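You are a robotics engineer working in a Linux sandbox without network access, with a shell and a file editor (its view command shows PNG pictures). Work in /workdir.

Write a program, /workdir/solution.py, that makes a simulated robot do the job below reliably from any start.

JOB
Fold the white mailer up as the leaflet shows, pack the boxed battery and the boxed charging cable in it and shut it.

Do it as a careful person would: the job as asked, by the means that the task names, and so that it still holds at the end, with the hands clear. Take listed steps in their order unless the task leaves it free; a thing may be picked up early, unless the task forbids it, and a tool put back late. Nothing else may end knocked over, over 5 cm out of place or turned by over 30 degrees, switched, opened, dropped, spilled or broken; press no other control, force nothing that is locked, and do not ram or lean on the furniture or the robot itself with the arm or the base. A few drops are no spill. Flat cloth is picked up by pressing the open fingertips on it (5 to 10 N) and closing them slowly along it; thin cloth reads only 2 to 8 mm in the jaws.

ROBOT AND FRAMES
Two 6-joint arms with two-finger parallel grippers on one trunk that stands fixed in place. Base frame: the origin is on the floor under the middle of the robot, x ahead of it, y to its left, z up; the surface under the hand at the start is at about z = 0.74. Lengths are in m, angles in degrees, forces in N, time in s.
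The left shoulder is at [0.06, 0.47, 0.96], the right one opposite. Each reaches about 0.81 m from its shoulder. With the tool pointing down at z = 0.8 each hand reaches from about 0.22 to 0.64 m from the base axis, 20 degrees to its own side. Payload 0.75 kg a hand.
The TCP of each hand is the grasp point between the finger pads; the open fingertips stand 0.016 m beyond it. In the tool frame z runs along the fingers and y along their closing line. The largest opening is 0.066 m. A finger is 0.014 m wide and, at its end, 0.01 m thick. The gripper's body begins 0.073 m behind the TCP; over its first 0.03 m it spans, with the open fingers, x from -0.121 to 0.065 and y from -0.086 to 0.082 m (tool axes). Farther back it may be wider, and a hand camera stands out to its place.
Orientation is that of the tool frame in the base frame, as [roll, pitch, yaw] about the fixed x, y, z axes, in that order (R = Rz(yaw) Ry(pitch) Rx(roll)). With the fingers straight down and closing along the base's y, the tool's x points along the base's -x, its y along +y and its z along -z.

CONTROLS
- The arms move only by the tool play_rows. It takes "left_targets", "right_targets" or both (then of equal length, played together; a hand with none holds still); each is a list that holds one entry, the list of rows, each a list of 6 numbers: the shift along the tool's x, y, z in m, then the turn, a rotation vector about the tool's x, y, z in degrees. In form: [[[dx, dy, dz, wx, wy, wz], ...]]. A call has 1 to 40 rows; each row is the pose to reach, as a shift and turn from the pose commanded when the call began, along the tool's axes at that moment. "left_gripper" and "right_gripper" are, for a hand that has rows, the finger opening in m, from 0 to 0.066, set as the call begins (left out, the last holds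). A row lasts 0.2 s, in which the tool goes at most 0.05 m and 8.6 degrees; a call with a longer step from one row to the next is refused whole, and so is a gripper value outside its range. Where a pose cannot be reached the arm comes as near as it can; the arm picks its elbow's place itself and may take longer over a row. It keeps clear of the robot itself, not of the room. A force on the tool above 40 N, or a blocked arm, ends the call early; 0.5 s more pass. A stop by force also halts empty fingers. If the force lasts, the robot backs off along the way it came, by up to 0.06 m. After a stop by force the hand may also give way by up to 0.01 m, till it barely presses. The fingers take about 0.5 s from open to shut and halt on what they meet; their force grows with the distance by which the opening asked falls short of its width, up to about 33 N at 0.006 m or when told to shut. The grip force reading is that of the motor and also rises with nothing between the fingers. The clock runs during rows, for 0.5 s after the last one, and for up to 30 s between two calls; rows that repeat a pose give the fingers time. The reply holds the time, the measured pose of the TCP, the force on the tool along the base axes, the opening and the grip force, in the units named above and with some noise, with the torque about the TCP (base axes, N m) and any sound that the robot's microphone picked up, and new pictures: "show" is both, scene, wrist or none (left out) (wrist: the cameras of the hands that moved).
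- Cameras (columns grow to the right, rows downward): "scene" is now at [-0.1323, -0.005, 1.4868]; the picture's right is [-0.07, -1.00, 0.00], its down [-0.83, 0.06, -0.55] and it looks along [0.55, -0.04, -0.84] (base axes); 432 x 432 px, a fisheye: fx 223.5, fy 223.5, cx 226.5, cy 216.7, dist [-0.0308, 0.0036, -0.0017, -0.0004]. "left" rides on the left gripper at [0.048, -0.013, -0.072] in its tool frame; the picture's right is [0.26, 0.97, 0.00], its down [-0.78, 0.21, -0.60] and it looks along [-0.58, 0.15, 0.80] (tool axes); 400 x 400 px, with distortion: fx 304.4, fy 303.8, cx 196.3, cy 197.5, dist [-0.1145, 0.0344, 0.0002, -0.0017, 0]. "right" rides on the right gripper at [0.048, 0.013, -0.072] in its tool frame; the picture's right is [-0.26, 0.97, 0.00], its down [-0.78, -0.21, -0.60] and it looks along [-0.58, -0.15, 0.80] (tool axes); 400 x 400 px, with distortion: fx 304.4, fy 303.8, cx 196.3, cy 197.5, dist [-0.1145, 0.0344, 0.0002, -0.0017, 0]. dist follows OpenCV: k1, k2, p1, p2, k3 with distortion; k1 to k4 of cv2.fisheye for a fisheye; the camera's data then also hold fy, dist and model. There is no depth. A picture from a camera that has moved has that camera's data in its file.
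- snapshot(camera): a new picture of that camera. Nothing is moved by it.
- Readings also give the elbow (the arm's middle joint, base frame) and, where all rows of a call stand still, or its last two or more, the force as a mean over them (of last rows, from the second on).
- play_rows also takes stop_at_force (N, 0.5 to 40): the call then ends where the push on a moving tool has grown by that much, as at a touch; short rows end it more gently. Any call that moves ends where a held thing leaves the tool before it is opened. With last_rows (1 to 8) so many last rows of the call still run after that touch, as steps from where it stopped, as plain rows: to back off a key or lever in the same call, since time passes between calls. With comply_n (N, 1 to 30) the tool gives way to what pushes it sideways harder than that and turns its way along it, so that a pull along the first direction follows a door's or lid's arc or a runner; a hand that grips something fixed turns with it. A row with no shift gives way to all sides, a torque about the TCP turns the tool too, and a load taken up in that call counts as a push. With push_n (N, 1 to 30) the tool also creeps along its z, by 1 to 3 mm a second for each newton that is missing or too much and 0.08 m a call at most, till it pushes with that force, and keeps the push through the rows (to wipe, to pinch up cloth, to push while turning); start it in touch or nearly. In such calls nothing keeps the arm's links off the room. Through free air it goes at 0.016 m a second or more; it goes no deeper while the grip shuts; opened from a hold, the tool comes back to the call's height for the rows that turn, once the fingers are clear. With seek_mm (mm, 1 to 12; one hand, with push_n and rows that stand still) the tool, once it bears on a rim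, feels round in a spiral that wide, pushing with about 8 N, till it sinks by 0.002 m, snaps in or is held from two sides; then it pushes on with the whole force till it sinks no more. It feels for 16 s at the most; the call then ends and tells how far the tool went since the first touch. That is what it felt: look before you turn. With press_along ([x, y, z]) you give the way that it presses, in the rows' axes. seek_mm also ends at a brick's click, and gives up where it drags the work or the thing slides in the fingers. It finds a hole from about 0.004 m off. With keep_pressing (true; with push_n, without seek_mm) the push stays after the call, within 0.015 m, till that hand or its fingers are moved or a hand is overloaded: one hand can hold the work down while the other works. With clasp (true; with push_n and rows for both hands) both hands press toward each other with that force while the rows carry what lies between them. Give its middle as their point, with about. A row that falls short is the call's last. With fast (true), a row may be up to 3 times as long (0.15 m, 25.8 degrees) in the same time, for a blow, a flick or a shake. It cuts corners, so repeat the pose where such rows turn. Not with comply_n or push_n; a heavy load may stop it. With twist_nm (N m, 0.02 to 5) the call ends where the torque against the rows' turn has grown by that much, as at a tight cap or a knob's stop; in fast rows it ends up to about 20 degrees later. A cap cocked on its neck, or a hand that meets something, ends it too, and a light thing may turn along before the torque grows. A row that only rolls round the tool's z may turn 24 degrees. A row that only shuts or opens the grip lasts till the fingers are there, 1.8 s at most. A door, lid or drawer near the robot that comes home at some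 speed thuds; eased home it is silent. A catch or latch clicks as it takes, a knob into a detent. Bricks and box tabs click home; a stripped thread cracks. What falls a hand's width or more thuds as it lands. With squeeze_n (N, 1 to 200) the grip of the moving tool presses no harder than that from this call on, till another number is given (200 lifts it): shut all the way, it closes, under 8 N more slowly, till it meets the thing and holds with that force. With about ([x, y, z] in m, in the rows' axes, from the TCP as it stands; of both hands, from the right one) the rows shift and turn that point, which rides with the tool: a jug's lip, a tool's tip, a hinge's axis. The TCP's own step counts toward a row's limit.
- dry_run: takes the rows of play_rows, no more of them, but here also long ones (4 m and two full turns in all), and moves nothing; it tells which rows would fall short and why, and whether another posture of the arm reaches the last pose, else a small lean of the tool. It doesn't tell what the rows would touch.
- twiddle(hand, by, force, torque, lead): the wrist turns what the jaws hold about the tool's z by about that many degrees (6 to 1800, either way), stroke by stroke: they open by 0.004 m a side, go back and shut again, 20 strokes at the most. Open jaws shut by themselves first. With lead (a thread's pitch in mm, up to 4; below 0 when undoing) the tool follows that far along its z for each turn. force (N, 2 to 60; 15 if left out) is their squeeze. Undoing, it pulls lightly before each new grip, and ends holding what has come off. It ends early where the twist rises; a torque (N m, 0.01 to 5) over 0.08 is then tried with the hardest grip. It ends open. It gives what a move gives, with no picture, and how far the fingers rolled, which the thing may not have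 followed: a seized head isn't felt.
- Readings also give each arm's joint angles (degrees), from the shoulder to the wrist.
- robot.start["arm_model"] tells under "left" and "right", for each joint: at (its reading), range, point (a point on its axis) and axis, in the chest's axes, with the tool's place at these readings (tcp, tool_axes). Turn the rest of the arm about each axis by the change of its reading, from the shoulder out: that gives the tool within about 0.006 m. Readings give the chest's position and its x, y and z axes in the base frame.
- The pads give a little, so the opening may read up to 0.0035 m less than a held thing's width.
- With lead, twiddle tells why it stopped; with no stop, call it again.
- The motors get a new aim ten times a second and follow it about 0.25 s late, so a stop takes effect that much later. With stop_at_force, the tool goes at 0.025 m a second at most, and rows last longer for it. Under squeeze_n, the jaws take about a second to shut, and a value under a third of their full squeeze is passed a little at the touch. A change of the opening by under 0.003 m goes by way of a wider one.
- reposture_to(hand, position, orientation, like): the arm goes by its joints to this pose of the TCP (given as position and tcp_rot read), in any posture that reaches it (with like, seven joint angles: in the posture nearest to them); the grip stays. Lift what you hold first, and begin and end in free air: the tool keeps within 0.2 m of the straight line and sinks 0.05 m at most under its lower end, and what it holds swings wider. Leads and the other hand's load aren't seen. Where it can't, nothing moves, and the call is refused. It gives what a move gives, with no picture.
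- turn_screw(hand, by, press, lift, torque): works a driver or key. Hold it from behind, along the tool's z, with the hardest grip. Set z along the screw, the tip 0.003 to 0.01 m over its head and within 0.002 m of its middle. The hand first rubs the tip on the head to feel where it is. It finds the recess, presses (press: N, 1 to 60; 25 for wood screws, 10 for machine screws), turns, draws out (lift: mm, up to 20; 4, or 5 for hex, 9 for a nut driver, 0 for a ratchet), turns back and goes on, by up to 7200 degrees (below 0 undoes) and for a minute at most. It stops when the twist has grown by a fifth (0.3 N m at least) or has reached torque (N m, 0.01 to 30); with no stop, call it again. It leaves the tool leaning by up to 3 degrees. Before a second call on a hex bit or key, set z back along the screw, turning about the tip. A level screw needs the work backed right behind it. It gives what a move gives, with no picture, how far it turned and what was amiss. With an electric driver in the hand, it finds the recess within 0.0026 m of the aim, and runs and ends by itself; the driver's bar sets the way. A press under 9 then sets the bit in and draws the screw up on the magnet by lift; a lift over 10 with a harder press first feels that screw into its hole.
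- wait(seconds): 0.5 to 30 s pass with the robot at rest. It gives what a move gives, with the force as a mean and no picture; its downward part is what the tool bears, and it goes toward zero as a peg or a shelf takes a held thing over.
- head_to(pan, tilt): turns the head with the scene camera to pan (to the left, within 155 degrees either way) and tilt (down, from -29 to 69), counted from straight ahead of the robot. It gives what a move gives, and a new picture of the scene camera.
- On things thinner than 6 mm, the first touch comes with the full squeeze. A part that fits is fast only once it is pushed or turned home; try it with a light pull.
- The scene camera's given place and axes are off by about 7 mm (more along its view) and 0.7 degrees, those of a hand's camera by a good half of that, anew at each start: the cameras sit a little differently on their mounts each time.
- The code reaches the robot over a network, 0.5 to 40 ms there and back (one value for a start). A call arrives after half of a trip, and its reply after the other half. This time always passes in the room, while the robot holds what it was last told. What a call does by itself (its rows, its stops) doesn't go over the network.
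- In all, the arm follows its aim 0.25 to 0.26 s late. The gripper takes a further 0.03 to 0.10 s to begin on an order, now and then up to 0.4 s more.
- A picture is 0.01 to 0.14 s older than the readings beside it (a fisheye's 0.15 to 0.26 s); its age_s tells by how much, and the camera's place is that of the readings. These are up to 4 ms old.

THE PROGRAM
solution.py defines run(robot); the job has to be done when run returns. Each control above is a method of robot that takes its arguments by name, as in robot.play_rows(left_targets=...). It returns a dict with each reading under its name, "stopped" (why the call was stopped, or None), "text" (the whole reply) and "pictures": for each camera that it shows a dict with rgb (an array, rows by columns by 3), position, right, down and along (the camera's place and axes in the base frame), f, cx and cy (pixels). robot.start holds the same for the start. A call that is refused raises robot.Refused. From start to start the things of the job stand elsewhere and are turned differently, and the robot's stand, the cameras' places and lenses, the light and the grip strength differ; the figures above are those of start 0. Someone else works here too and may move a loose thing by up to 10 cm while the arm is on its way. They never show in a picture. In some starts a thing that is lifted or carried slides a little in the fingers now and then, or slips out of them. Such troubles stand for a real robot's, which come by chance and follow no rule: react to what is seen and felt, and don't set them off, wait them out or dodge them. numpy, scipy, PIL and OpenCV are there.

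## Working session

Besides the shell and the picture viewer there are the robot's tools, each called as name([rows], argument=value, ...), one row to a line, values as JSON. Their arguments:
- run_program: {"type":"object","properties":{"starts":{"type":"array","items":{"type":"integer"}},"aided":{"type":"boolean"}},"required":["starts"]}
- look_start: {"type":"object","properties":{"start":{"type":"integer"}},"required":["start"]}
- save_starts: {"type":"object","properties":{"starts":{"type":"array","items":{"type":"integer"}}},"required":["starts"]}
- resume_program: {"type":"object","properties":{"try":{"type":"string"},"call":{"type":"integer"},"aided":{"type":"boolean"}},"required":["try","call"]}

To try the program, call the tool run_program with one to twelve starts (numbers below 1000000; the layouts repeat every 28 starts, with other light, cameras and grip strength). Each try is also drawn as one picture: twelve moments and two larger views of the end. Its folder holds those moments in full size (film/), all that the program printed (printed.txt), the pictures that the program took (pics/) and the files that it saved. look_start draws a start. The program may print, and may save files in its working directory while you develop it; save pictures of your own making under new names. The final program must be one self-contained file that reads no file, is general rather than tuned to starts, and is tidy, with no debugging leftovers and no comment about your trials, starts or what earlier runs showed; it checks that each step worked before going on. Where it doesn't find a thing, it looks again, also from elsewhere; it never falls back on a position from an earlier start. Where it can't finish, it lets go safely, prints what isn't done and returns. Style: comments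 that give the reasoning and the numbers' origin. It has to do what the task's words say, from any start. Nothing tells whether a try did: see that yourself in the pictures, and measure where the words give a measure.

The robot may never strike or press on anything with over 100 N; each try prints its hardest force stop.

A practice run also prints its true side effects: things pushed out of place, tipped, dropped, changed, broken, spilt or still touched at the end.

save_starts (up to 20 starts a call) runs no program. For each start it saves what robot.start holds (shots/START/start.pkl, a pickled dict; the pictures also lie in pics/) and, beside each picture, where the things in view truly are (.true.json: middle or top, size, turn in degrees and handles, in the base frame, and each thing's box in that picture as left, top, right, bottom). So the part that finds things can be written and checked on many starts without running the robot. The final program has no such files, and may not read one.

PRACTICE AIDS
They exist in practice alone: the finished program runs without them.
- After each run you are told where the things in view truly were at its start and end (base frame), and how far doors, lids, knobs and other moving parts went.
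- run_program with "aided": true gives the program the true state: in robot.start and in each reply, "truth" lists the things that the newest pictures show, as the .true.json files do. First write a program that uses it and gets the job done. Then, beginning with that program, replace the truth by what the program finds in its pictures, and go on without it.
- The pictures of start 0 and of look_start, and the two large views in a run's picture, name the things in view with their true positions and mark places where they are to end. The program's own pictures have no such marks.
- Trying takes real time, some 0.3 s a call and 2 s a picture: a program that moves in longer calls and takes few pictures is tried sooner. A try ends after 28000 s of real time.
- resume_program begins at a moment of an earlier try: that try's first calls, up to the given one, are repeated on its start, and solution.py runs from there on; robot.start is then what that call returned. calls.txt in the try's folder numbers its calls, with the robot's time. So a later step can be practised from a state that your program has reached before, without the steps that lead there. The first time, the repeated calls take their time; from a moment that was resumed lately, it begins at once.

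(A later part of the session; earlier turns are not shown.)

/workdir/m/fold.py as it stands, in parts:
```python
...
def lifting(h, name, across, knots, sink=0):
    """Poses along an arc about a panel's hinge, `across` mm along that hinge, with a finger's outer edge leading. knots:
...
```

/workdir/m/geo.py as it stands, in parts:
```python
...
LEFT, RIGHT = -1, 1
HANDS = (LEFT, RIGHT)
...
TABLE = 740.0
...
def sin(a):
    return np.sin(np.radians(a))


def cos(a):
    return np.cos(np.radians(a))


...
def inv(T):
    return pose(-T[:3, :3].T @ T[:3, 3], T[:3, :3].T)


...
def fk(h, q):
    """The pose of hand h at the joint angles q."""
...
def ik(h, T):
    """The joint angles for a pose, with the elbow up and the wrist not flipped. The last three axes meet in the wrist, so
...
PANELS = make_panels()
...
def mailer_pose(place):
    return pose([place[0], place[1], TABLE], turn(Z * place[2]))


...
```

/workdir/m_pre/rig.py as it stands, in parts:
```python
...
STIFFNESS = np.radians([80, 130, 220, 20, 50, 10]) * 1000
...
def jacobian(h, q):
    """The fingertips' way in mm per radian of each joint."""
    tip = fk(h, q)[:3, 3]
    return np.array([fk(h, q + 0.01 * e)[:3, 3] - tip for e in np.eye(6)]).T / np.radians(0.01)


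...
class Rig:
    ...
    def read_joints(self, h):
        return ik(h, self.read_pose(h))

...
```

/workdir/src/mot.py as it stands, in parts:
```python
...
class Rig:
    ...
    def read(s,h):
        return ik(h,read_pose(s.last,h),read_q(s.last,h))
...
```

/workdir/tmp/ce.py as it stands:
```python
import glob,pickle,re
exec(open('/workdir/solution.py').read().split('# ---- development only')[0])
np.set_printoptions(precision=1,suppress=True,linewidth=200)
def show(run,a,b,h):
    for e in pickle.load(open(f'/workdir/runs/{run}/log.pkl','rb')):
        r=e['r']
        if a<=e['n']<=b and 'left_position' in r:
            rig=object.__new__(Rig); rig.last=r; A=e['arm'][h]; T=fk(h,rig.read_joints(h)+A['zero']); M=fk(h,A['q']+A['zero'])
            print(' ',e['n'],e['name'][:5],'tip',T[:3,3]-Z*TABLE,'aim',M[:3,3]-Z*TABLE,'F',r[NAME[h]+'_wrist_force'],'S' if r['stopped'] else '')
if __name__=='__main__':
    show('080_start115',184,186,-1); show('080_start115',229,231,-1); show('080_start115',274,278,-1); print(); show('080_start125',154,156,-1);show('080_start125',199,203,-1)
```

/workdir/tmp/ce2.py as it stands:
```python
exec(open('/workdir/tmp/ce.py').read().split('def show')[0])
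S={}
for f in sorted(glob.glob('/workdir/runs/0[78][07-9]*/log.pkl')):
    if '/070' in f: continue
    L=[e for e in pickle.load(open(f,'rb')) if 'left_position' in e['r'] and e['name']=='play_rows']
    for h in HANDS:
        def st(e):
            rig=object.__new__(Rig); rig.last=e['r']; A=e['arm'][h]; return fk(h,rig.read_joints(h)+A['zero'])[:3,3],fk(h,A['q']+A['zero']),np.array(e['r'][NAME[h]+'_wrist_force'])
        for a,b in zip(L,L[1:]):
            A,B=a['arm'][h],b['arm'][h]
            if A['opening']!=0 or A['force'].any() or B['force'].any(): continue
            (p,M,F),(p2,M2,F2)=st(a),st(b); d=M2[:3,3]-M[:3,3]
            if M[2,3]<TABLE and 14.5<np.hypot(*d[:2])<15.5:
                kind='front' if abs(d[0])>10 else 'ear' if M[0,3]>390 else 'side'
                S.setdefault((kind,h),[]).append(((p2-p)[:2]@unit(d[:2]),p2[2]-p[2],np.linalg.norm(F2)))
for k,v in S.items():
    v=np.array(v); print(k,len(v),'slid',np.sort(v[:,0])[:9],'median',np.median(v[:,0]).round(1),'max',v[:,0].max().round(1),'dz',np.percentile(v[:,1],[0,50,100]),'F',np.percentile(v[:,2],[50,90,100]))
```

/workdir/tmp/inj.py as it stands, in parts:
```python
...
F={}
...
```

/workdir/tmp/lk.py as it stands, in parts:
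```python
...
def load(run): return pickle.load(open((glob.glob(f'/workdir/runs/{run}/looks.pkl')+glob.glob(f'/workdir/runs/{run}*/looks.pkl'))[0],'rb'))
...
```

```bash
cd /workdir; cat > tmp/p2.py <<'E'
exec(open('/workdir/tmp/ce.py').read().split('def show')[0])
dz=[]
for f in sorted(glob.glob('/workdir/runs/0[78]*/log.pkl')):
    if f<'/workdir/runs/075': continue
    L=[e for e in pickle.load(open(f,'rb')) if 'left_position' in e['r'] and e['name']=='play_rows']
    for h in HANDS:
        def st(e):
            rig=object.__new__(Rig); rig.last=e['r']; A=e['arm'][h]; return fk(h,rig.read_joints(h)+A['zero'])[:3,3],fk(h,A['q']+A['zero'])[:3,3]
        for a,b in zip(L,L[1:]):
            A,B=a['arm'][h],b['arm'][h]
            if A['opening']!=36 and B['opening']==36: print('push_out',f[14:-8],h,b['n'],st(b)[1])
            (p,M),(p2,M2)=st(a),st(b); d=M2-M
            if A['opening']>50 and abs(d[2]+60)<.1 and np.hypot(*d[:2])<.1: dz.append((round(p2[2]-M2[2],1),f[14:-8],b['n']))
            if B['opening']==0 and abs(B['force'][2]+4)<.01 and np.hypot(*d[:2])>8 and abs(d[2])<.1: print('draw',f[14:-8],h,b['n'],M-Z*TABLE,d,'tip moved',p2-p)
dz.sort(); print(len(dz),dz[:3],dz[-10:],np.median([d[0] for d in dz]))
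E
OMP_NUM_THREADS=1 python3 tmp/p2.py
```

```text
push_out 075_start11 -1 376 [300. 400. 985.]
push_out 075_start11 -1 392 [300. 400. 985.]
push_out 075_start11 -1 408 [300. 400. 985.]
push_out 077_start37 -1 350 [193.  335.4 788. ]
push_out 078_start21765 -1 291 [192.6 335.3 788. ]
draw 079_start94 -1 367 [614.3 277.   24.5] [-70.   1.   0.] tip moved [-67.5   1.8  -0.2]
draw 080_start112 1 407 [ 324.7 -141.9   17.4] [ 33.5 -61.5   0. ] tip moved [ 32.9 -57.7   0.5]
draw 080_start115 -1 488 [330.7 133.3  19.4] [29.9 63.3 -0. ] tip moved [27.9 61.6 -0. ]
draw 080_start117 -1 502 [334.4 115.4  44.5] [-6.5 39.5  0. ] tip moved [-10.2  41.8  -5.1]
draw 080_start117 1 362 [331.2 -67.8  52.2] [-1. 40. -0.] tip moved [ -4.1  35.7 -11.7]
draw 080_start117 1 391 [328.9 -54.1  19.9] [14.3  1.5  0. ] tip moved [ 8.6  2.3 -0.2]
push_out 080_start119 1 328 [ 183.2 -350.3  788. ]
push_out 080_start119 1 350 [ 183.3 -350.5  788. ]
push_out 080_start119 1 372 [ 183.3 -350.5  788. ]
push_out 080_start121 -1 371 [193.3 335.8 788. ]
draw 080_start121 -1 410 [344.2  56.6  20.4] [ 4.  -8.1  0. ] tip moved [ 3.  -5.8 -0. ]
draw 080_start123 1 388 [ 342.2 -104.9   53.4] [  0.9 -40.   -0. ] tip moved [ -1.6 -43.6  -4.6]
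draw 080_start123 1 404 [ 340.8 -135.2   17.3] [ 29.8 -63.3  -0. ] tip moved [ 27.3 -60.3   0.8]
push_out 080_start125 -1 423 [167.5 283.1 788. ]
push_out 080_start125 -1 445 [167.7 283.3 788. ]
draw 080_start125 1 376 [332.9 -53.1  18.9] [9.7 8.6 0. ] tip moved [ 5.7  7.5 -0.3]
draw 080_start128 -1 464 [333.3  28.1  21.2] [11.3  0.9  0. ] tip moved [8.1 0.5 0. ]
draw 080_start128 1 62 [ 430.9 -310.8   53.6] [-39.5   6.3   0. ] tip moved [-41.    5.6  -4. ]
185 [(np.float64(-2.4), '077_start42', 396), (np.float64(-2.3), '077_start67', 343), (np.float64(-1.9), '077_start44', 38)] [(np.float64(1.0), '076_start19', 33), (np.float64(1.2), '076_start18', 409), (np.float64(1.8), '079_start90', 355), (np.float64(9.8), '078_start21765', 252), (np.float64(10.9), '079_start101', 389), (np.float64(11.7), '080_start125', 400), (np.float64(12.6), '080_start119', 32), (np.float64(13.1), '080_start112', 33), (np.float64(14.2), '079_start87', 33), (np.float64(14.2), '079_start92', 33)] -0.4
```

```bash
cd /workdir; f(){ awk -v a=$2 -v b=$3 '{n=$2+0} ($1=="T"||$1=="I"||$1=="H")&&n>=a&&n<=b' runs/$1/out.txt | grep -v "None err" | cut -c1-200; echo; }; f 080_start112 398 420; f 080_start115 480 500; f 080_start123 396 415; f 079_start94 358 380; sed -n '/== 6/,/== 8/p' runs/078_start21765/out.txt | cut -c1-200; grep -n "TROUBLE\|INJECT\|PLAN\|could not\|shoved" runs/080_start121/out.txt runs/080_start123/out.txt | cut -c1-330
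```

```text
I 400 battery score 0.27 share 0.42 n 56 z -1.3 err [-51.1   2.3   0.8]
I 400 battery score 0.95 share 0.99 n 216 z -1.7 err [2.  1.  0.5]
I 400 battery score 0.45 share 0.55 n 104 z 4.5 err [ -8.  -15.3 -89.4]
I 400 battery score 0.65 share 0.27 n 54 z -0.6 err [-12.5  -5.9   0.5]
I 402 battery score 0.28 share 0.29 n 58 z -1.4 err [49.1 -0.3  0.6]
I 402 battery score 0.96 share 0.99 n 183 z -1.6 err [1.8 0.9 0.5]
I 402 battery score 0.39 share 0.88 n 76 z -6.2 err [ -6.3  34.2 -89.5]
I 402 battery score 0.63 share 0.27 n 54 z 0.8 err [ 6.6 -5.4  0.5]
T 411 packed off [-0.7 -1.8 -0.3] [ 1. -0. -0.]  ('battery', ([195.9,  22.5,   8. ]), 1) ('cable', ([-294.4,   86.3,    9. ]), 1)
I 416 battery score 0.28 share 0.31 n 62 z -1.4 err [-45.    0.9  -0.6]
I 416 battery score 0.95 share 0.99 n 181 z -1.4 err [ 1.2  0.5 -0.4]
I 416 battery score 0.44 share 0.48 n 79 z 4.3 err [12.7 22.7 89.5]
I 416 battery score 0.65 share 0.38 n 54 z 0.0 err [ -1.6 -13.9  -0.5]
I 418 battery score 0.29 share 0.30 n 60 z -1.5 err [-43.9   0.6  -0.6]
I 418 battery score 0.98 share 1.00 n 181 z -1.5 err [ 1.   0.2 -0.3]
I 418 battery score 0.36 share 0.81 n 78 z -7.3 err [ 11.4 -31.5  89.8]
I 418 battery score 0.61 share 0.39 n 52 z 0.0 err [ -2.9 -14.8  -0.4]

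I 480 cable score 0.27 share 0.29 n 56 z -1.1 at [376.4 136.6 -86.1]
I 480 cable score 0.96 share 1.00 n 157 z -1.1 at [330.6 133.5 -86. ]
I 480 cable score 0.41 share 0.74 n 62 z -1.0 at [320.1  99.    4. ]
I 480 cable score 0.64 share 0.37 n 44 z -0.1 at [333.5 121.  -85.9]
I 483 cable score 0.25 share 0.18 n 34 z -1.8 at [276.4 129.5 -85.8]
I 483 cable score 0.98 share 1.00 n 178 z -1.5 at [330.7 133.3 -86. ]
I 483 cable score 0.45 share 0.41 n 56 z 7.3 at [337.5 134.    4.1]
I 483 cable score 0.64 share 0.10 n 18 z -0.4 at [332.4 124.8  71.6]
T 492 packed off [-0.6  1.1 -0.4] [-2.  0.  1.]  ('battery', ([43.3,  0.8, 10. ]), 1) ('cable', ([-199.1,   19.4,    9. ]), 0)
I 497 cable score 0.28 share 0.39 n 36 z -1.4 err [51.7  1.4  0.2]
I 497 cable score 0.96 share 0.99 n 166 z -1.5 err [ 0.  -1.7  0.7]
I 497 cable score 0.44 share 0.64 n 64 z 10.3 err [  9.9  30.1 -89.1]
I 497 cable score 0.65 share 0.32 n 61 z 0.8 err [-1.4 -9.8  0.9]
I 499 cable score 0.27 share 0.40 n 36 z -1.8 err [51.8  1.7  0.5]
I 499 cable score 0.95 share 1.00 n 167 z -1.4 err [ 0.3 -1.5  0.8]
I 499 cable score 0.43 share 0.48 n 62 z -0.9 err [ 15.5 -23.2 -89.3]
I 499 cable score 0.64 share 0.32 n 61 z 1.6 err [-0.7 -8.4  0.9]

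I 397 battery score 0.27 share 0.31 n 39 z -0.0 err [-54.3   2.8  -0.4]
I 397 battery score 0.96 share 0.99 n 197 z 0.0 err [-0.2  0.7 -0.1]
I 397 battery score 0.46 share 0.48 n 80 z 6.9 err [-12.7 -16.3  90. ]
I 397 battery score 0.66 share 0.28 n 56 z -0.6 err [-15.2  -7.1  -0.1]
I 399 battery score 0.28 share 0.26 n 48 z -0.2 err [-44.2   2.5  -0.5]
I 399 battery score 0.97 share 1.00 n 164 z -0.2 err [-0.5  0.8 -0.1]
I 399 battery score 0.41 share 0.57 n 79 z -3.8 err [12.8 20.4 89.9]
I 399 battery score 0.63 share 0.24 n 45 z 0.7 err [-2.3  8.6 -0. ]
T 408 packed off [ 1.6 -1.5 -0.2] [ 0. -0. -0.]  ('battery', ([191.7,  14.1,   8. ]), -2) ('cable', ([-415.7,   44.2,    9. ]), -88)
I 413 battery score 0.28 share 0.32 n 69 z -0.2 err [-43.9   2.2  -0.5]
I 413 battery score 0.97 share 1.00 n 196 z -0.0 err [-0.9  1.1 -0.2]
I 413 battery score 0.46 share 0.49 n 83 z 6.9 err [ 9.8 19.  89.7]
I 413 battery score 0.66 share 0.40 n 55 z 0.0 err [ -4.3 -15.6  -0.3]
I 415 battery score 0.27 share 0.42 n 40 z 0.2 err [53.1 -0.1 -0.1]
I 415 battery score 0.98 share 1.00 n 183 z -0.1 err [-0.8  0.9 -0.2]
I 415 battery score 0.41 share 0.58 n 79 z -3.5 err [11.5 20.7 89.8]
I 415 battery score 0.64 share 0.28 n 56 z 0.7 err [-3.2  8.7 -0.1]

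I 359 cable score 0.41 share 0.89 n 147 z 1.3 err [-2.4  0.8  0.4]
I 361 cable score 0.48 share 0.99 n 158 z 1.3 err [-2.   0.7  0.3]
I 374 cable score 0.37 share 0.81 n 122 z 1.3 err [-1.8  0.5  0.9]
I 376 cable score 0.38 share 0.75 n 119 z 1.1 err [-1.5  0.2  0.8]

== 6 pack the battery call 242 t 664.7 real 1524
L 244 share 0.90 n 154 doubt 0.4 [ 0.  -0.1 -0. ] front=85 back=86 Lfe=90 Lbe=90 Lo=90 Lt=90 Li=90 Rfe=90 Rbe=90 Ro=90 Rt=90 Ri=90
I 244 battery score 0.02 None at [226.   50.1  78. ]
sight battery 0.61 [ 397. -314.   24.]
I 248 battery score 0.51 share 0.94 n 159 z -0.7 at [ 399.6 -313.1   22.6]
I 250 battery score 0.47 share 0.87 n 151 z -0.6 at [ 399.7 -313.1   22.5]
width battery 0.0
sight battery 0.6 [ 436. -293.   24.]
I 260 battery score 0.49 share 0.95 n 159 z -0.9 at [ 439.1 -294.    20.8]
I 262 battery score 0.46 share 0.85 n 146 z -1.1 at [ 439.1 -294.2   20.8]
width battery 51.2
H 270 battery w 51.2 ((1.0), ([ 0.2,  0.9, -0.5,  0.3,  0.4,  0.2])) None
L 279 share 0.90 n 152 doubt 0.4 [-0.5  0.   0. ] front=85 back=86 Lfe=90 Lbe=90 Lo=90 Lt=90 Li=90 Rfe=90 Rbe=90 Ro=90 Rt=90 Ri=90
I 279 battery score 0.52 share 0.63 n 127 z 0.4 at [346.5 -42.6  88.8]
A 279 packed
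== 7 pack the cable call 279 t 740.5 real 1627
L 283 share 0.91 n 125 doubt 0.6 [-0.3 -0.7 -0.3] front=84 back=86 Lfe=90 Lbe=90 Lo=90 Lt=90 Li=90 Rfe=90 Rbe=90 Ro=90 Rt=90 Ri=90
I 283 cable score 0.01 None at [271.2 -56.6 -90. ]
sight cable 0.43 [253. 340. 156.]
I 287 cable score 0.54 share 1.00 n 167 z 0.0 at [252.5 335.2 -25.2]
I 289 cable score 0.52 share 0.99 n 176 z -0.1 at [252.5 335.3 -25.3]
sight cable 0.5 [292. 349.   0.]
I 297 cable score 0.43 share 0.96 n 179 z 0.6 at [295.2 347.   -1.1]
I 299 cable score 0.45 share 1.00 n 169 z 0.1 at [295.3 346.7  -1. ]
width cable 44.1
H 306 cable w 44.1 ((0.97), ([ 0.3,  0.9, -0.5, -0.6,  0.9,  0. ])) None
L 313 share 0.88 n 122 doubt 0.6 [-0.4 -0.5 -0. ] front=84 back=86 Lfe=90 Lbe=90 Lo=90 Lt=90 Li=90 Rfe=90 Rbe=90 Ro=90 Rt=90 Ri=90
I 313 cable score 0.56 share 0.90 n 163 z -0.6 at [350.   27.4  89.1]
A 313 packed
== 8 fold the right wing call 313 t 807.9 real 1709
runs/080_start121/out.txt:1:PLAN 3 ['drop:cable:0.8', 'move:10:40,45,-8']
runs/080_start121/out.txt:95:INJECT drop:cable:0.8
runs/080_start121/out.txt:121:INJECT move:10:40,45,-8
runs/080_start121/out.txt:123:T 494 shoved off None 
runs/080_start121/out.txt:131:TROUBLE 533 Failed('a side wall could not be taken') ['bring_home:1327']
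runs/080_start121/out.txt:137:TROUBLE 564 Failed('the right hand cannot reach a pose') ['shut_lid:1626', 'lower_lid:2083', 'lower_lid:1569', 'approach:1013', 'travel:974', 'joints:335']
runs/080_start121/out.txt:141:TROUBLE 584 Failed('a side wall could not be taken') ['bring_home:1327']
runs/080_start123/out.txt:1:PLAN 1 ['drop:battery:0.6', 'move:11:45,-50,0']
runs/080_start123/out.txt:89:INJECT drop:battery:0.6
runs/080_start123/out.txt:187:INJECT move:11:45,-50,0
runs/080_start123/out.txt:189:could not inject stopped in row 1 (right hand): the force on the tool passed its limit at 40 N (the readings are from after the stop); the commanded pose is now the measured one
runs/080_start123/out.txt:190:T 559 shoved off [18.6 18.   1.7] 
```

```bash
cd /workdir; export OMP_NUM_THREADS=1; python3 tmp/ce.py; python3 tmp/ce2.py; grep -h "pass1 ('inner'" runs/07[6-9]*/out.txt runs/080*/out.txt | sed -E 's/.*inner., (-?1)\) sink ([-0-9.]+).*\] \[(.*)\] (.*)/\1 \2 \3 | \4/' | head -100 | cut -c1-90 | awk '{printf "%s   ;  ", $0; if (NR%2==0) print ""}' | head -50
```

```text
  184 play_ tip [329.  223.3  15.6] aim [329.2 222.9  16.4] F [-7.8, 10.1, 2.9] 
  185 play_ tip [328.6 224.1   1. ] aim [329.2 222.9  -2.6] F [-14.4, 15.0, 19.6] 
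  186 play_ tip [329.2 224.4   2.2] aim [329.9 207.9  -0. ] F [0.4, 0.7, 2.0] S
  229 play_ tip [328.7 222.3  15.4] aim [329.8 221.3  16.4] F [-8.9, 10.5, 2.4] 
  230 play_ tip [329.4 221.3   1. ] aim [329.8 221.3  -2.6] F [-9.3, 9.8, 17.1] 
  231 play_ tip [329.4 221.1   1.3] aim [330.6 206.3  -0. ] F [-5.5, 7.2, 11.4] S
  274 play_ tip [332.1 222.   16.2] aim [332.1 220.9  16.4] F [-5.6, 8.6, 4.3] 
  275 play_ tip [333.6 219.7   1.1] aim [332.1 220.9  -2.6] F [-8.3, 8.8, 16.5] 
  276 play_ tip [334.  214.8   1.3] aim [332.7 205.9   0.1] F [-9.6, 19.7, 12.9] 
  277 play_ tip [335.  199.   34.5] aim [333.3 192.6  34.6] F [-3.8, 10.5, -5.9] 

  154 play_ tip [325.8 232.   17. ] aim [326.8 230.8  16.4] F [-6.4, 7.6, 4.8] 
  155 play_ tip [325.8 231.7   0.9] aim [326.8 230.8  -2.6] F [-12.1, 12.3, 18.2] 
  156 play_ tip [326.3 232.9   1.7] aim [327.2 215.8  -0.1] F [0.9, -1.1, 1.1] S
  199 play_ tip [326.1 231.6  15.5] aim [326.5 230.3  16.4] F [-7.9, 10.4, 5.1] 
  200 play_ tip [326.2 230.2   0.7] aim [326.5 230.3  -2.6] F [-5.8, 5.5, 20.1] 
  201 play_ tip [326.6 229.7   1. ] aim [326.9 215.3  -0.3] F [-13.2, 29.1, 19.5] 
  202 play_ tip [328.3 208.3  33.9] aim [327.3 202.1  34.3] F [-2.5, 9.3, -7.4] 
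('ear', -1) 41 slid [6.5 7.  7.2 7.2 7.6 7.6 7.8 7.8 8. ] median 8.8 max 10.7 dz [-0.2  0.2  0.5] F [26.4 28.  28.7]
('side', -1) 44 slid [-1.2 -0.3  0.1  0.2  0.3  0.4  0.4  0.5  0.6] median 3.9 max 11.1 dz [-0.1  0.2  1.3] F [28.1 36.2 39.4]
('side', 1) 41 slid [0.1 0.1 0.6 0.7 0.8 1.2 1.4 1.4 1.5] median 4.9 max 9.6 dz [-0.3  0.2  0.7] F [26.3 35.1 36.3]
-1 1.5 -5.  2.  1. | Lt=14 Li=21   ;  1 0.3  7.  1. -0. | Rt=14 Ri=21   ;  
-1 0.4 -4.  1.  1. | Lt=15 Li=22   ;  1 2.1  2. -1. -0. |    ;  
-1 0.5 -5.  1. -0. | Lt=15 Li=21   ;  1 1.4 6. 2. 1. | Rt=14 Ri=21   ;  
-1 1.0 -6.  2.  0. | Lt=14 Li=21   ;  1 1.9  7.  1. -1. | Rt=14 Ri=21   ;  
-1 1.6 -5.  1. -1. | Lt=15 Li=19   ;  1 1.3  9.  2. -1. | Rt=14 Ri=19   ;  
-1 1.8 -6.  1. -0. | Lt=15 Li=18   ;  1 1.0 6. 1. 1. | Rt=14 Ri=21   ;  
-1 1.2 -1.  0.  0. |    ;  1 1.4  7.  1. -1. | Rt=15 Ri=20   ;  
-1 1.1 -6.  1. -1. | Lt=15 Li=20   ;  1 0.4 6. 2. 0. | Rt=14 Ri=22   ;  
-1 0.5 -6.  1.  0. | Lt=14 Li=20   ;  1 1.1  7.  1. -0. | Rt=14 Ri=20   ;  
-1 0.9  1.  0. -0. |    ;  1 1.8 5. 1. 1. | Rt=15 Ri=21   ;  
-1 0.9 -0. -0.  0. |    ;  1 1.1  5.  1. -0. | Rt=15 Ri=20   ;  
-1 1.4 -5.  1.  1. | Lt=15 Li=23   ;  1 1.2 5. 1. 1. | Rt=15 Ri=21   ;  
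-1 0.9 -7.  1. -1. | Lt=14 Li=20   ;  1 1.3  7.  1. -1. | Rt=14 Ri=19   ;  
-1 0.9 -7.  1. -1. | Lt=14 Li=19 Ri=0   ;  1 0.7  6.  2. -0. | Rt=14 Ri=21   ;  
-1 0.3 -5.  1.  0. | Lt=16 Li=20   ;  1 0.6 7. 2. 0. | Rt=14 Ri=21   ;  
-1 1.7 -5.  1.  0. | Lt=14 Li=21   ;  1 1.4 6. 2. 1. | Rt=14 Ri=22   ;  
-1 0.5 -7.  2. -0. | Lt=14 Li=20   ;  1 1.8  8.  1. -3. | Rt=14 Ri=18   ;  
-1 0.9 -5.  2. -1. | Lt=15 Li=22   ;  1 1.8  6.  1. -0. | Rt=14 Ri=21   ;  
-1 2.1 -5.  1.  1. | Lt=14 Li=22   ;  1 0.9  7.  2. -0. | Rt=14 Ri=21   ;  
-1 0.1 -6.  2.  0. | Lt=14 Li=22   ;  1 1.9 5. 1. 0. | Rt=16 Ri=20   ;  
-1 0.8 -0. -0. -1. | Lt=1 Li=1   ;  1 1.3 6. 1. 1. | Rt=14 Ri=22   ;  
-1 1.6 -6.  2.  0. | Lt=15 Li=20   ;  1 1.4  6.  2. -0. | Rt=15 Ri=22   ;  
-1 1.0 -6.  2.  1. | Lt=14 Li=22   ;  1 2.1  5.  2. -0. | Rt=15 Ri=20   ;  
-1 1.2 -4.  2.  1. | Lt=15 Li=22   ;  1 0.6 6. 2. 1. | Rt=14 Ri=22   ;  
A 150 pass1 ('inner', -1) sink 1.1   ;  A 216 pass1 ('inner', 1) sink 1.3   ;  
A 131 pass1 ('inner', -1) sink 1.3   ;  A 197 pass1 ('inner', 1) sink 1.6   ;  
A 131 pass1 ('inner', -1) sink 0.9   ;  A 197 pass1 ('inner', 1) sink 2.0   ;  
A 141 pass1 ('inner', -1) sink 0.6   ;  A 207 pass1 ('inner', 1) sink 2.3   ;  
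A 158 pass1 ('inner', -1) sink 1.6   ;  A 224 pass1 ('inner', 1) sink 1.7   ;  
A 158 pass1 ('inner', -1) sink 0.8   ;  A 221 pass1 ('inner', 1) sink 2.1   ;  
A 158 pass1 ('inner', -1) sink 1.0   ;  A 221 pass1 ('inner', 1) sink 1.2   ;  
A 133 pass1 ('inner', -1) sink 0.8   ;  A 199 pass1 ('inner', 1) sink 1.3   ;  
A 143 pass1 ('inner', -1) sink 1.4   ;  A 209 pass1 ('inner', 1) sink 0.9   ;  
A 175 pass1 ('inner', -1) sink 1.8   ;  A 238 pass1 ('inner', 1) sink 0.4   ;  
A 131 pass1 ('inner', -1) sink 1.0   ;  A 197 pass1 ('inner', 1) sink 0.5   ;  
A 160 pass1 ('inner', -1) sink 1.0   ;  A 223 pass1 ('inner', 1) sink 1.3   ;  
-1 0.7 -6.  1. -1. | Lt=14 Li=21   ;  1 0.9  6.  2. -0. | Rt=15 Ri=21   ;  
-1 1.0 -6.  2. -1. | Lt=15 Li=19   ;  1 1.1 6. 2. 2. | Rt=15 Ri=22   ;  
-1 1.3 -6.  0. -0. | Lt=15 Li=20   ;  1 1.0  7.  1. -1. | Rt=14 Ri=20   ;  
-1 0.3 -6.  0. -1. | Lt=15 Li=19   ;  1 0.2 7. 1. 0. | Rt=14 Ri=22   ;  
-1 0.5 -6.  2.  1. | Lt=14 Li=22   ;  1 1.4  6.  1. -0. | Rt=15 Ri=20   ;  
-1 0.7 -6.  1. -1. | Lt=14 Li=20   ;  1 1.5 7. 1. 1. | Rt=14 Ri=24   ;  
-1 0.8 -6. -0. -1. | Lt=15 Li=19   ;  1 1.0  6.  1. -1. | Rt=15 Ri=19   ;  
-1 1.6 -6.  1. -0. | Lt=14 Li=20   ;  1 2.0  6.  1. -0. | Rt=15 Ri=20   ;  
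-1 0.3 -6.  2.  1. | Lt=14 Li=22   ;  1 0.8 5. 0. 1. | Rt=15 Ri=22   ;  
-1 1.9 -1.  0. -1. |    ;  1 0.9 6. 1. 0. | Rt=15 Ri=21   ;  
-1 1.3 -6.  2. -0. | Lt=14 Li=21   ;  1 1.4 6. 2. 0. | Rt=14 Ri=20   ;  
-1 1.6 -6.  1. -0. | Lt=14 Li=20   ;  1 0.9 5. 2. 0. | Rt=15 Ri=21   ;  
-1 1.3 -5.  2.  0. | Lt=15 Li=20   ;  1 2.1 6. 2. 1. | Rt=15 Ri=22   ;  
-1 0.2 -6.  2. -0. | Lt=15 Li=20   ;  1 2.1  7.  1. -2. | Rt=14 Ri=18   ;  
```

```bash
cd /workdir; export OMP_NUM_THREADS=1; cat > tmp/p3.py <<'E'
exec(open('/workdir/tmp/ce.py').read().split('def show')[0])
M=mailer_pose([340,0,-90]); np.set_printoptions(precision=2)
for h,name,across,length,lean in ((LEFT,'front',-45,58,(4,24,0)),(LEFT,('back ear',LEFT),76,48.6,(-5,-8,95)),(LEFT,('inner',LEFT),-8,56.4,(-8,-8,90)),(LEFT,('inner',LEFT),-8,56.4,(-3,-8,90)),(LEFT,('inner',LEFT),-8,56.4,(-14,-8,90))):
    T=M@lifting(h,name,across,[(0,length+8,*lean)])[0]; q=ik(h,T); J=jacobian(h,q); C=J@np.diag(np.radians(1/STIFFNESS))@J.T
    C=M[:3,:3].T@C@M[:3,:3]; K=np.linalg.inv(C); away=PANELS[name][2]; side=abs(np.cross(away,Z))
    print(name,lean,'q',q.round(),'\nC',C.round(2).tolist(),'\nK',K.round(2).tolist())
    for a in (-60,-45,-30,0,30,45):
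        d=-away*cos(a)+side*sin(a); F=K@d
        print('  dir',a,'slide ratio',(C@d)[2]/C[2,2],' stuck F per mm',F, 'N/T %.2f'%(-F[2]/np.hypot(*F[:2])))
E
python3 tmp/p3.py
```

```text
front (4, 24, 0) q [ 60.  43.  88.  26.  61. 134.] 
C [[2.43, -0.69, 1.19], [-0.69, 3.64, 0.02], [1.19, 0.02, 1.93]] 
K [[0.64, 0.12, -0.4], [0.12, 0.3, -0.08], [-0.4, -0.08, 0.76]]
  dir -60 slide ratio -0.5271237297417354  stuck F per mm [-0.49  0.04  0.3 ] N/T -0.61
  dir -45 slide ratio -0.4266458473537332  stuck F per mm [-0.37  0.12  0.22] N/T -0.58
  dir -30 slide ratio -0.2970927555341735  stuck F per mm [-0.21  0.2   0.13] N/T -0.44
  dir 0 slide ratio 0.012543982595907041  stuck F per mm [ 0.12  0.3  -0.08] N/T 0.25
  dir 30 slide ratio 0.31881957071954425  stuck F per mm [ 0.43  0.32 -0.27] N/T 0.50
  dir 45 slide ratio 0.44438571766703694  stuck F per mm [ 0.54  0.3  -0.34] N/T 0.55
('back ear', -1) (-5, -8, 95) q [ 46.  40.  90. -12.  48.  49.] 
C [[3.21, -0.99, 0.77], [-0.99, 2.93, 1.04], [0.77, 1.04, 2.02]] 
K [[0.47, 0.27, -0.32], [0.27, 0.58, -0.4], [-0.32, -0.4, 0.82]]
  dir -60 slide ratio -0.2547052018674467  stuck F per mm [-0.   -0.36  0.19] N/T -0.52
  dir -45 slide ratio -0.0939426835170545  stuck F per mm [ 0.14 -0.21  0.06] N/T -0.22
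  dir -30 slide ratio 0.07322187346740028  stuck F per mm [ 0.27 -0.05 -0.08] N/T 0.28
  dir 0 slide ratio 0.3815292069383635  stuck F per mm [ 0.47  0.27 -0.32] N/T 0.59
  dir 30 slide ratio 0.5876060975213055  stuck F per mm [ 0.55  0.53 -0.48] N/T 0.63
  dir 45 slide ratio 0.6335064624107394  stuck F per mm [ 0.53  0.6  -0.51] N/T 0.64
('inner', -1) (-8, -8, 90) q [ 48.  27. 117. -19.  37.  64.] 
C [[2.56, -0.12, 0.6], [-0.12, 2.17, 0.75], [0.6, 0.75, 1.17]] 
K [[0.48, 0.14, -0.33], [0.14, 0.64, -0.48], [-0.33, -0.48, 1.34]]
  dir -60 slide ratio -0.30204092527702453  stuck F per mm [ 0.11 -0.48  0.25] N/T -0.51
  dir -45 slide ratio -0.09400074900648933  stuck F per mm [ 0.24 -0.35  0.1 ] N/T -0.25
  dir -30 slide ratio 0.12044542296525565  stuck F per mm [ 0.34 -0.19 -0.05] N/T 0.12
  dir 0 slide ratio 0.5106585173919705  stuck F per mm [ 0.48  0.14 -0.33] N/T 0.67
  dir 30 slide ratio 0.7640410744754326  stuck F per mm [ 0.48  0.44 -0.53] N/T 0.81
  dir 45 slide ratio 0.8161809500435512  stuck F per mm [ 0.44  0.55 -0.58] N/T 0.82
('inner', -1) (-3, -8, 90) q [ 46.  26. 121. -15.  31.  59.] 
C [[2.48, -0.01, 0.69], [-0.01, 2.07, 0.77], [0.69, 0.77, 1.17]] 
K [[0.52, 0.15, -0.41], [0.15, 0.69, -0.54], [-0.41, -0.54, 1.45]]
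  dir -60 slide ratio -0.27671922189175435  stuck F per mm [ 0.12 -0.52  0.27] N/T -0.50
  dir -45 slide ratio -0.04994731501061223  stuck F per mm [ 0.26 -0.38  0.1 ] N/T -0.22
  dir -30 slide ratio 0.18022841884666252  stuck F per mm [ 0.37 -0.21 -0.08] N/T 0.19
  dir 0 slide ratio 0.5888840003019781  stuck F per mm [ 0.52  0.15 -0.41] N/T 0.75
  dir 30 slide ratio 0.8397485894407696  stuck F per mm [ 0.52  0.48 -0.62] N/T 0.88
  dir 45 slide ratio 0.8827550549021913  stuck F per mm [ 0.47  0.6  -0.67] N/T 0.88
('inner', -1) (-14, -8, 90) q [ 51.  30. 113. -22.  45.  67.] 
C [[2.59, -0.24, 0.48], [-0.24, 2.35, 0.76], [0.48, 0.76, 1.19]] 
K [[0.45, 0.13, -0.26], [0.13, 0.57, -0.42], [-0.26, -0.42, 1.21]]
  dir -60 slide ratio -0.34713069424900794  stuck F per mm [ 0.11 -0.43  0.23] N/T -0.51
  dir -45 slide ratio -0.16312940899810932  stuck F per mm [ 0.22 -0.31  0.11] N/T -0.28
  dir -30 slide ratio 0.03198887589191576  stuck F per mm [ 0.32 -0.17 -0.02] N/T 0.05
  dir 0 slide ratio 0.4025370525708212  stuck F per mm [ 0.45  0.13 -0.26] N/T 0.56
  dir 30 slide ratio 0.6652257510897708  stuck F per mm [ 0.45  0.4  -0.43] N/T 0.72
  dir 45 slide ratio 0.7324027681014562  stuck F per mm [ 0.41  0.5  -0.48] N/T 0.74
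```

```bash
cd /workdir; grep -h "^H " runs/07[5-9]*/out.txt runs/080*/out.txt | python3 -c "
import sys,re
n=0
for l in sys.stdin:
    n+=1
    m=re.search(r'\[([^\]]*)\]',l)
    if not m: print(l.strip()[:150]); continue
    v=[float(x) for x in m[1].replace(',',' ').split()]
    if len(v)!=6 or abs(v[1])>3.5 or abs(v[3])>4 or abs(v[2])>3: print(l.strip()[:150])
print(n)"; for r in 117 128 125; do echo $r; grep "packed off\|INJECT" runs/080_start$r/out.txt | cut -c1-190; done; sed -n 118,145p runs/080_start121/out.txt | cut -c1-220
```

```text
H 388 cable w 44.4 ((0.36), ([-0.4,  5.1, -3.6,  9.2,  0.2, -0.8])) (([-1.2,  2.8,  3.2]), 0)
H 376 cable w 44.2 ((0.66), ([-0.1,  1.9, -3.1,  5.2, -0.2, -0.4])) (([-1.2, -0.5, -0.4]), 1)
H 344 battery w 51.1 ((1.0), ([ 0.3,  0.3, -5.8, -1.3, -0.3,  0.3])) (([-0.2, -0.3, -5.1]), 1)
H 344 battery w 50.9 ((0.79), ([ 0.2, -0.4, -3.1, -0.7, -0.3, -0.2])) (([ 0.2, -0.8, -1.7]), 1)
H 365 cable w 44.2 ((0.47), ([-0.5, -5.9, -4.9,  9. ,  0.7, -0.8])) (([-0.5,  1.1,  2.2]), 0)
H 380 cable w 44.4 ((0.89), ([ 0.5, -1.3, -8.1, -0.1,  0.8, -0.3])) (([-0.3, -1.1, -5.5]), 1)
H 247 battery w 50.8 ((0.69), ([ 0.3, -9.4,  0.5,  1. ,  0.1, -0.1])) None
H 276 cable w 44.3 ((0.86), ([ 0.5, -0.7, -4.4, -1.3,  1.2, -0.2])) None
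H 346 battery w 51.1 ((0.96), ([ 0.7, -1.1,  3.1,  0.2,  0. , -0.2])) (([ 1.2, -2.5,  3.9]), 0)
105
117
INJECT drop:battery:0.7
T 311 packed off [0.5 0.4 0.4] [-0. -0.  1.] Rt=90 Ri=91 ('battery', ([63.3, -8.9, 28. ]), 4) ('cable', ([-292.3,   42.9,    9. ]), 60)
T 366 packed off [ -3.7 -16.3   3. ] [ 0. -2.  1.] Rbe=90 ('battery', ([ 48. , -11.7,  10. ]), 4) ('cable', ([-294. ,   38.4,    9. ]), 61)
T 395 packed off [  3.6 -13.3   5.6] [1. 1. 2.]  ('battery', ([45.2, -2.6, 10. ]), 6) ('cable', ([-294. ,   38.4,    9. ]), 61)
T 411 packed off [  5.8 -12.    5.7] [1. 0. 1.]  ('battery', ([44.3, -0.6, 10. ]), 6) ('cable', ([-294. ,   38.4,    9. ]), 61)
T 423 packed off [0.1 0.1 0.6] [-1.  1. -0.]  ('battery', ([31.4, -8.8, 10. ]), 1) ('cable', ([-302.1,   60.2,    9. ]), 56)
INJECT drop:cable:0.52
T 480 packed off [ 0.2 -0.1  0.3] [-1.  0. -1.]  ('battery', ([31. , -7.5, 10. ]), 0) ('cable', ([-118.1,  -15.8,   23. ]), -80)
T 506 packed off None [-0.  0.  0.] 
T 531 packed off [-1.5  2.   0.8] [ 1. -1.  1.]  ('battery', ([46. , -9.9, 10. ]), -1) ('cable', ([-29.9,   2.3,  11. ]), 1)
INJECT move:11:-15,50,10
T 655 packed off [-0.3  0.2  0.7]  ('battery', ([47.9, -9.3, 10. ]), 0)
128
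INJECT tip:battery:11
T 39 packed off [-0.  -0.2  0.1] [-0. -0.  1.]  ('battery', ([272.8,  75.8,  26. ]), -88) ('cable', ([-294.6,    7.7,    9. ]), -27)
T 66 packed off [ 0.  -0.2  0.1] [-1. -1.  1.]  ('battery', ([265.5,  48.6,   8. ]), 74) ('cable', ([-294.6,    7.7,    9. ]), -27)
T 420 packed off [ 1.  -1.7  0. ] [-1.  0.  2.] Rbe=89 Rt=89 Ri=92 ('battery', ([48.7,  7.4, 10. ]), 5) ('cable', ([-336.1,  -21.9,    9. ]), -4)
INJECT drop:cable:0.7
T 444 packed off [-1.  -1.8  0.9] [-1. -1.  1.]  ('battery', ([48.5,  6.1, 10. ]), 6) ('cable', ([-35. , -13.2,  11. ]), -1)
T 468 packed off [ 7.1  0.5 -1.7] [-1.  1. -0.]  ('battery', ([47.6, 12.1, 10. ]), 3) ('cable', ([-38. ,  -2.8,  11. ]), -4)
T 475 packed off [ 7.1  0.5 -1.7] [-3. -0. -2.]  ('battery', ([47.6, 12.1, 10. ]), 3) ('cable', ([-38. ,  -2.8,  11. ]), -4)
T 588 packed off [ 0.3 -2.   0.3]  ('battery', ([48.9,  6.6, 10. ]), 5)
125
INJECT drop:battery:0.8
T 357 packed off [-0.5 -1.  -0.6] [ 1. -1. -1.] Rt=91 Ri=89 ('battery', ([56.7, -9.8, 10. ]), 0) ('cable', ([-342.6,  -74. ,    9. ]), 13)
T 380 packed off [5.2 7.2 0.1] [0. 1. 0.]  ('battery', ([48.7, -3.4, 10. ]), 0) ('cable', ([-342.8,  -73.7,    9. ]), 13)
T 387 packed off [5.2 7.2 0.1] [-0.  0. -1.]  ('battery', ([48.7, -3.4, 10. ]), 0) ('cable', ([-342.8,  -73.7,    9. ]), 13)
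T 469 peak ('wing', -1) off [-3.6 -2.6  0.4] [-2.  1. -3.] tuck=2 Lw=164
L 479 share 0.86 n 105 doubt 0.8 moved [-3.8 -2.6  0.4] err [ 1.6  0.8 -0.2] Lw=96/95
== 10 bend the tuck flap call 479 t 1003.5 real 2005
INJECT move:10:40,45,-8
T 485 pinch w1.2 off [-2.6 -0.8 -0.4] [-2. -2. -0.] Lw=96
T 494 shoved off None 
RESYNC -1 12.025376599392514 1.2286815044568065
L 504 share 0.86 n 124 doubt 0.6 moved [ 19.2 -16.6 -19.9] err [-0.   0.6  0.4] Lw=109/95 Lt=96/90 Li=85/90
T 510 pinch w1.0 off [-1.1 -1.1 -0.2] [-5. 13. 20.] lid=1 tuck=-1 Lw=114 Lt=96 Li=85
T 516 tuck peak w1.0 off [-3.6 -0.1 -1. ] [ 1. -0. -1.] lid=-2 tuck=102
== 11 shut the lid call 520 t 1081.3 real 2180
T 526 pinch w0.3 off [ 3.9 28.3 -1.1] [ 1. -1.  2.] tuck=59 Lw=96
L 533 share 0.87 n 111 doubt 0.7 moved [ 3.9 28.2 -1.1] err [-0.  -0.5 -0.2] tuck=59/53 Lt=96/90 Li=85/90
TROUBLE 533 Failed('a side wall could not be taken') ['bring_home:1327']
T 534 trouble off [0.  0.5 0.2] 
T 546 pinch w5.6 off [ 10.7 -14.   -2.4] [ 1. -3.  1.] lid=-0
L 555 share 0.77 n 105 doubt 0.8 moved [10.5  9.2 18.7] err [ 1.   1.8 -2.1] lid=-1/0 tuck=59/53 Lt=95/90
L 563 share 0.92 n 107 doubt 0.6 moved [-1.2 -1.8  2.1] err [ 0.6  0.8 -0.2] tuck=59/54 Lt=95/90 Li=84/90
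unreachable [ 52.1  57.3  16.8  11.2  86.6 -56.9] [422.1  63.8 953.8]
TROUBLE 564 Failed('the right hand cannot reach a pose') ['shut_lid:1626', 'lower_lid:2083', 'lower_lid:1569', 'approach:1013', 'travel:974', 'joints:335']
T 565 trouble off [-0.6 -0.8  0.2] back=86
T 577 pinch w0.1 off [10.3 11.4  4.5] [-2. -2.  2.] 
L 584 share 0.90 n 114 doubt 0.6 moved [-0.7  0.  -1.8] err [0.1 0.3 0. ] tuck=58/53 Lt=95/90 Li=84/90
TROUBLE 584 Failed('a side wall could not be taken') ['bring_home:1327']
T 585 trouble off [-0.2 -0.4  0.1] front=91
FAIL Failed('gave up') []
```

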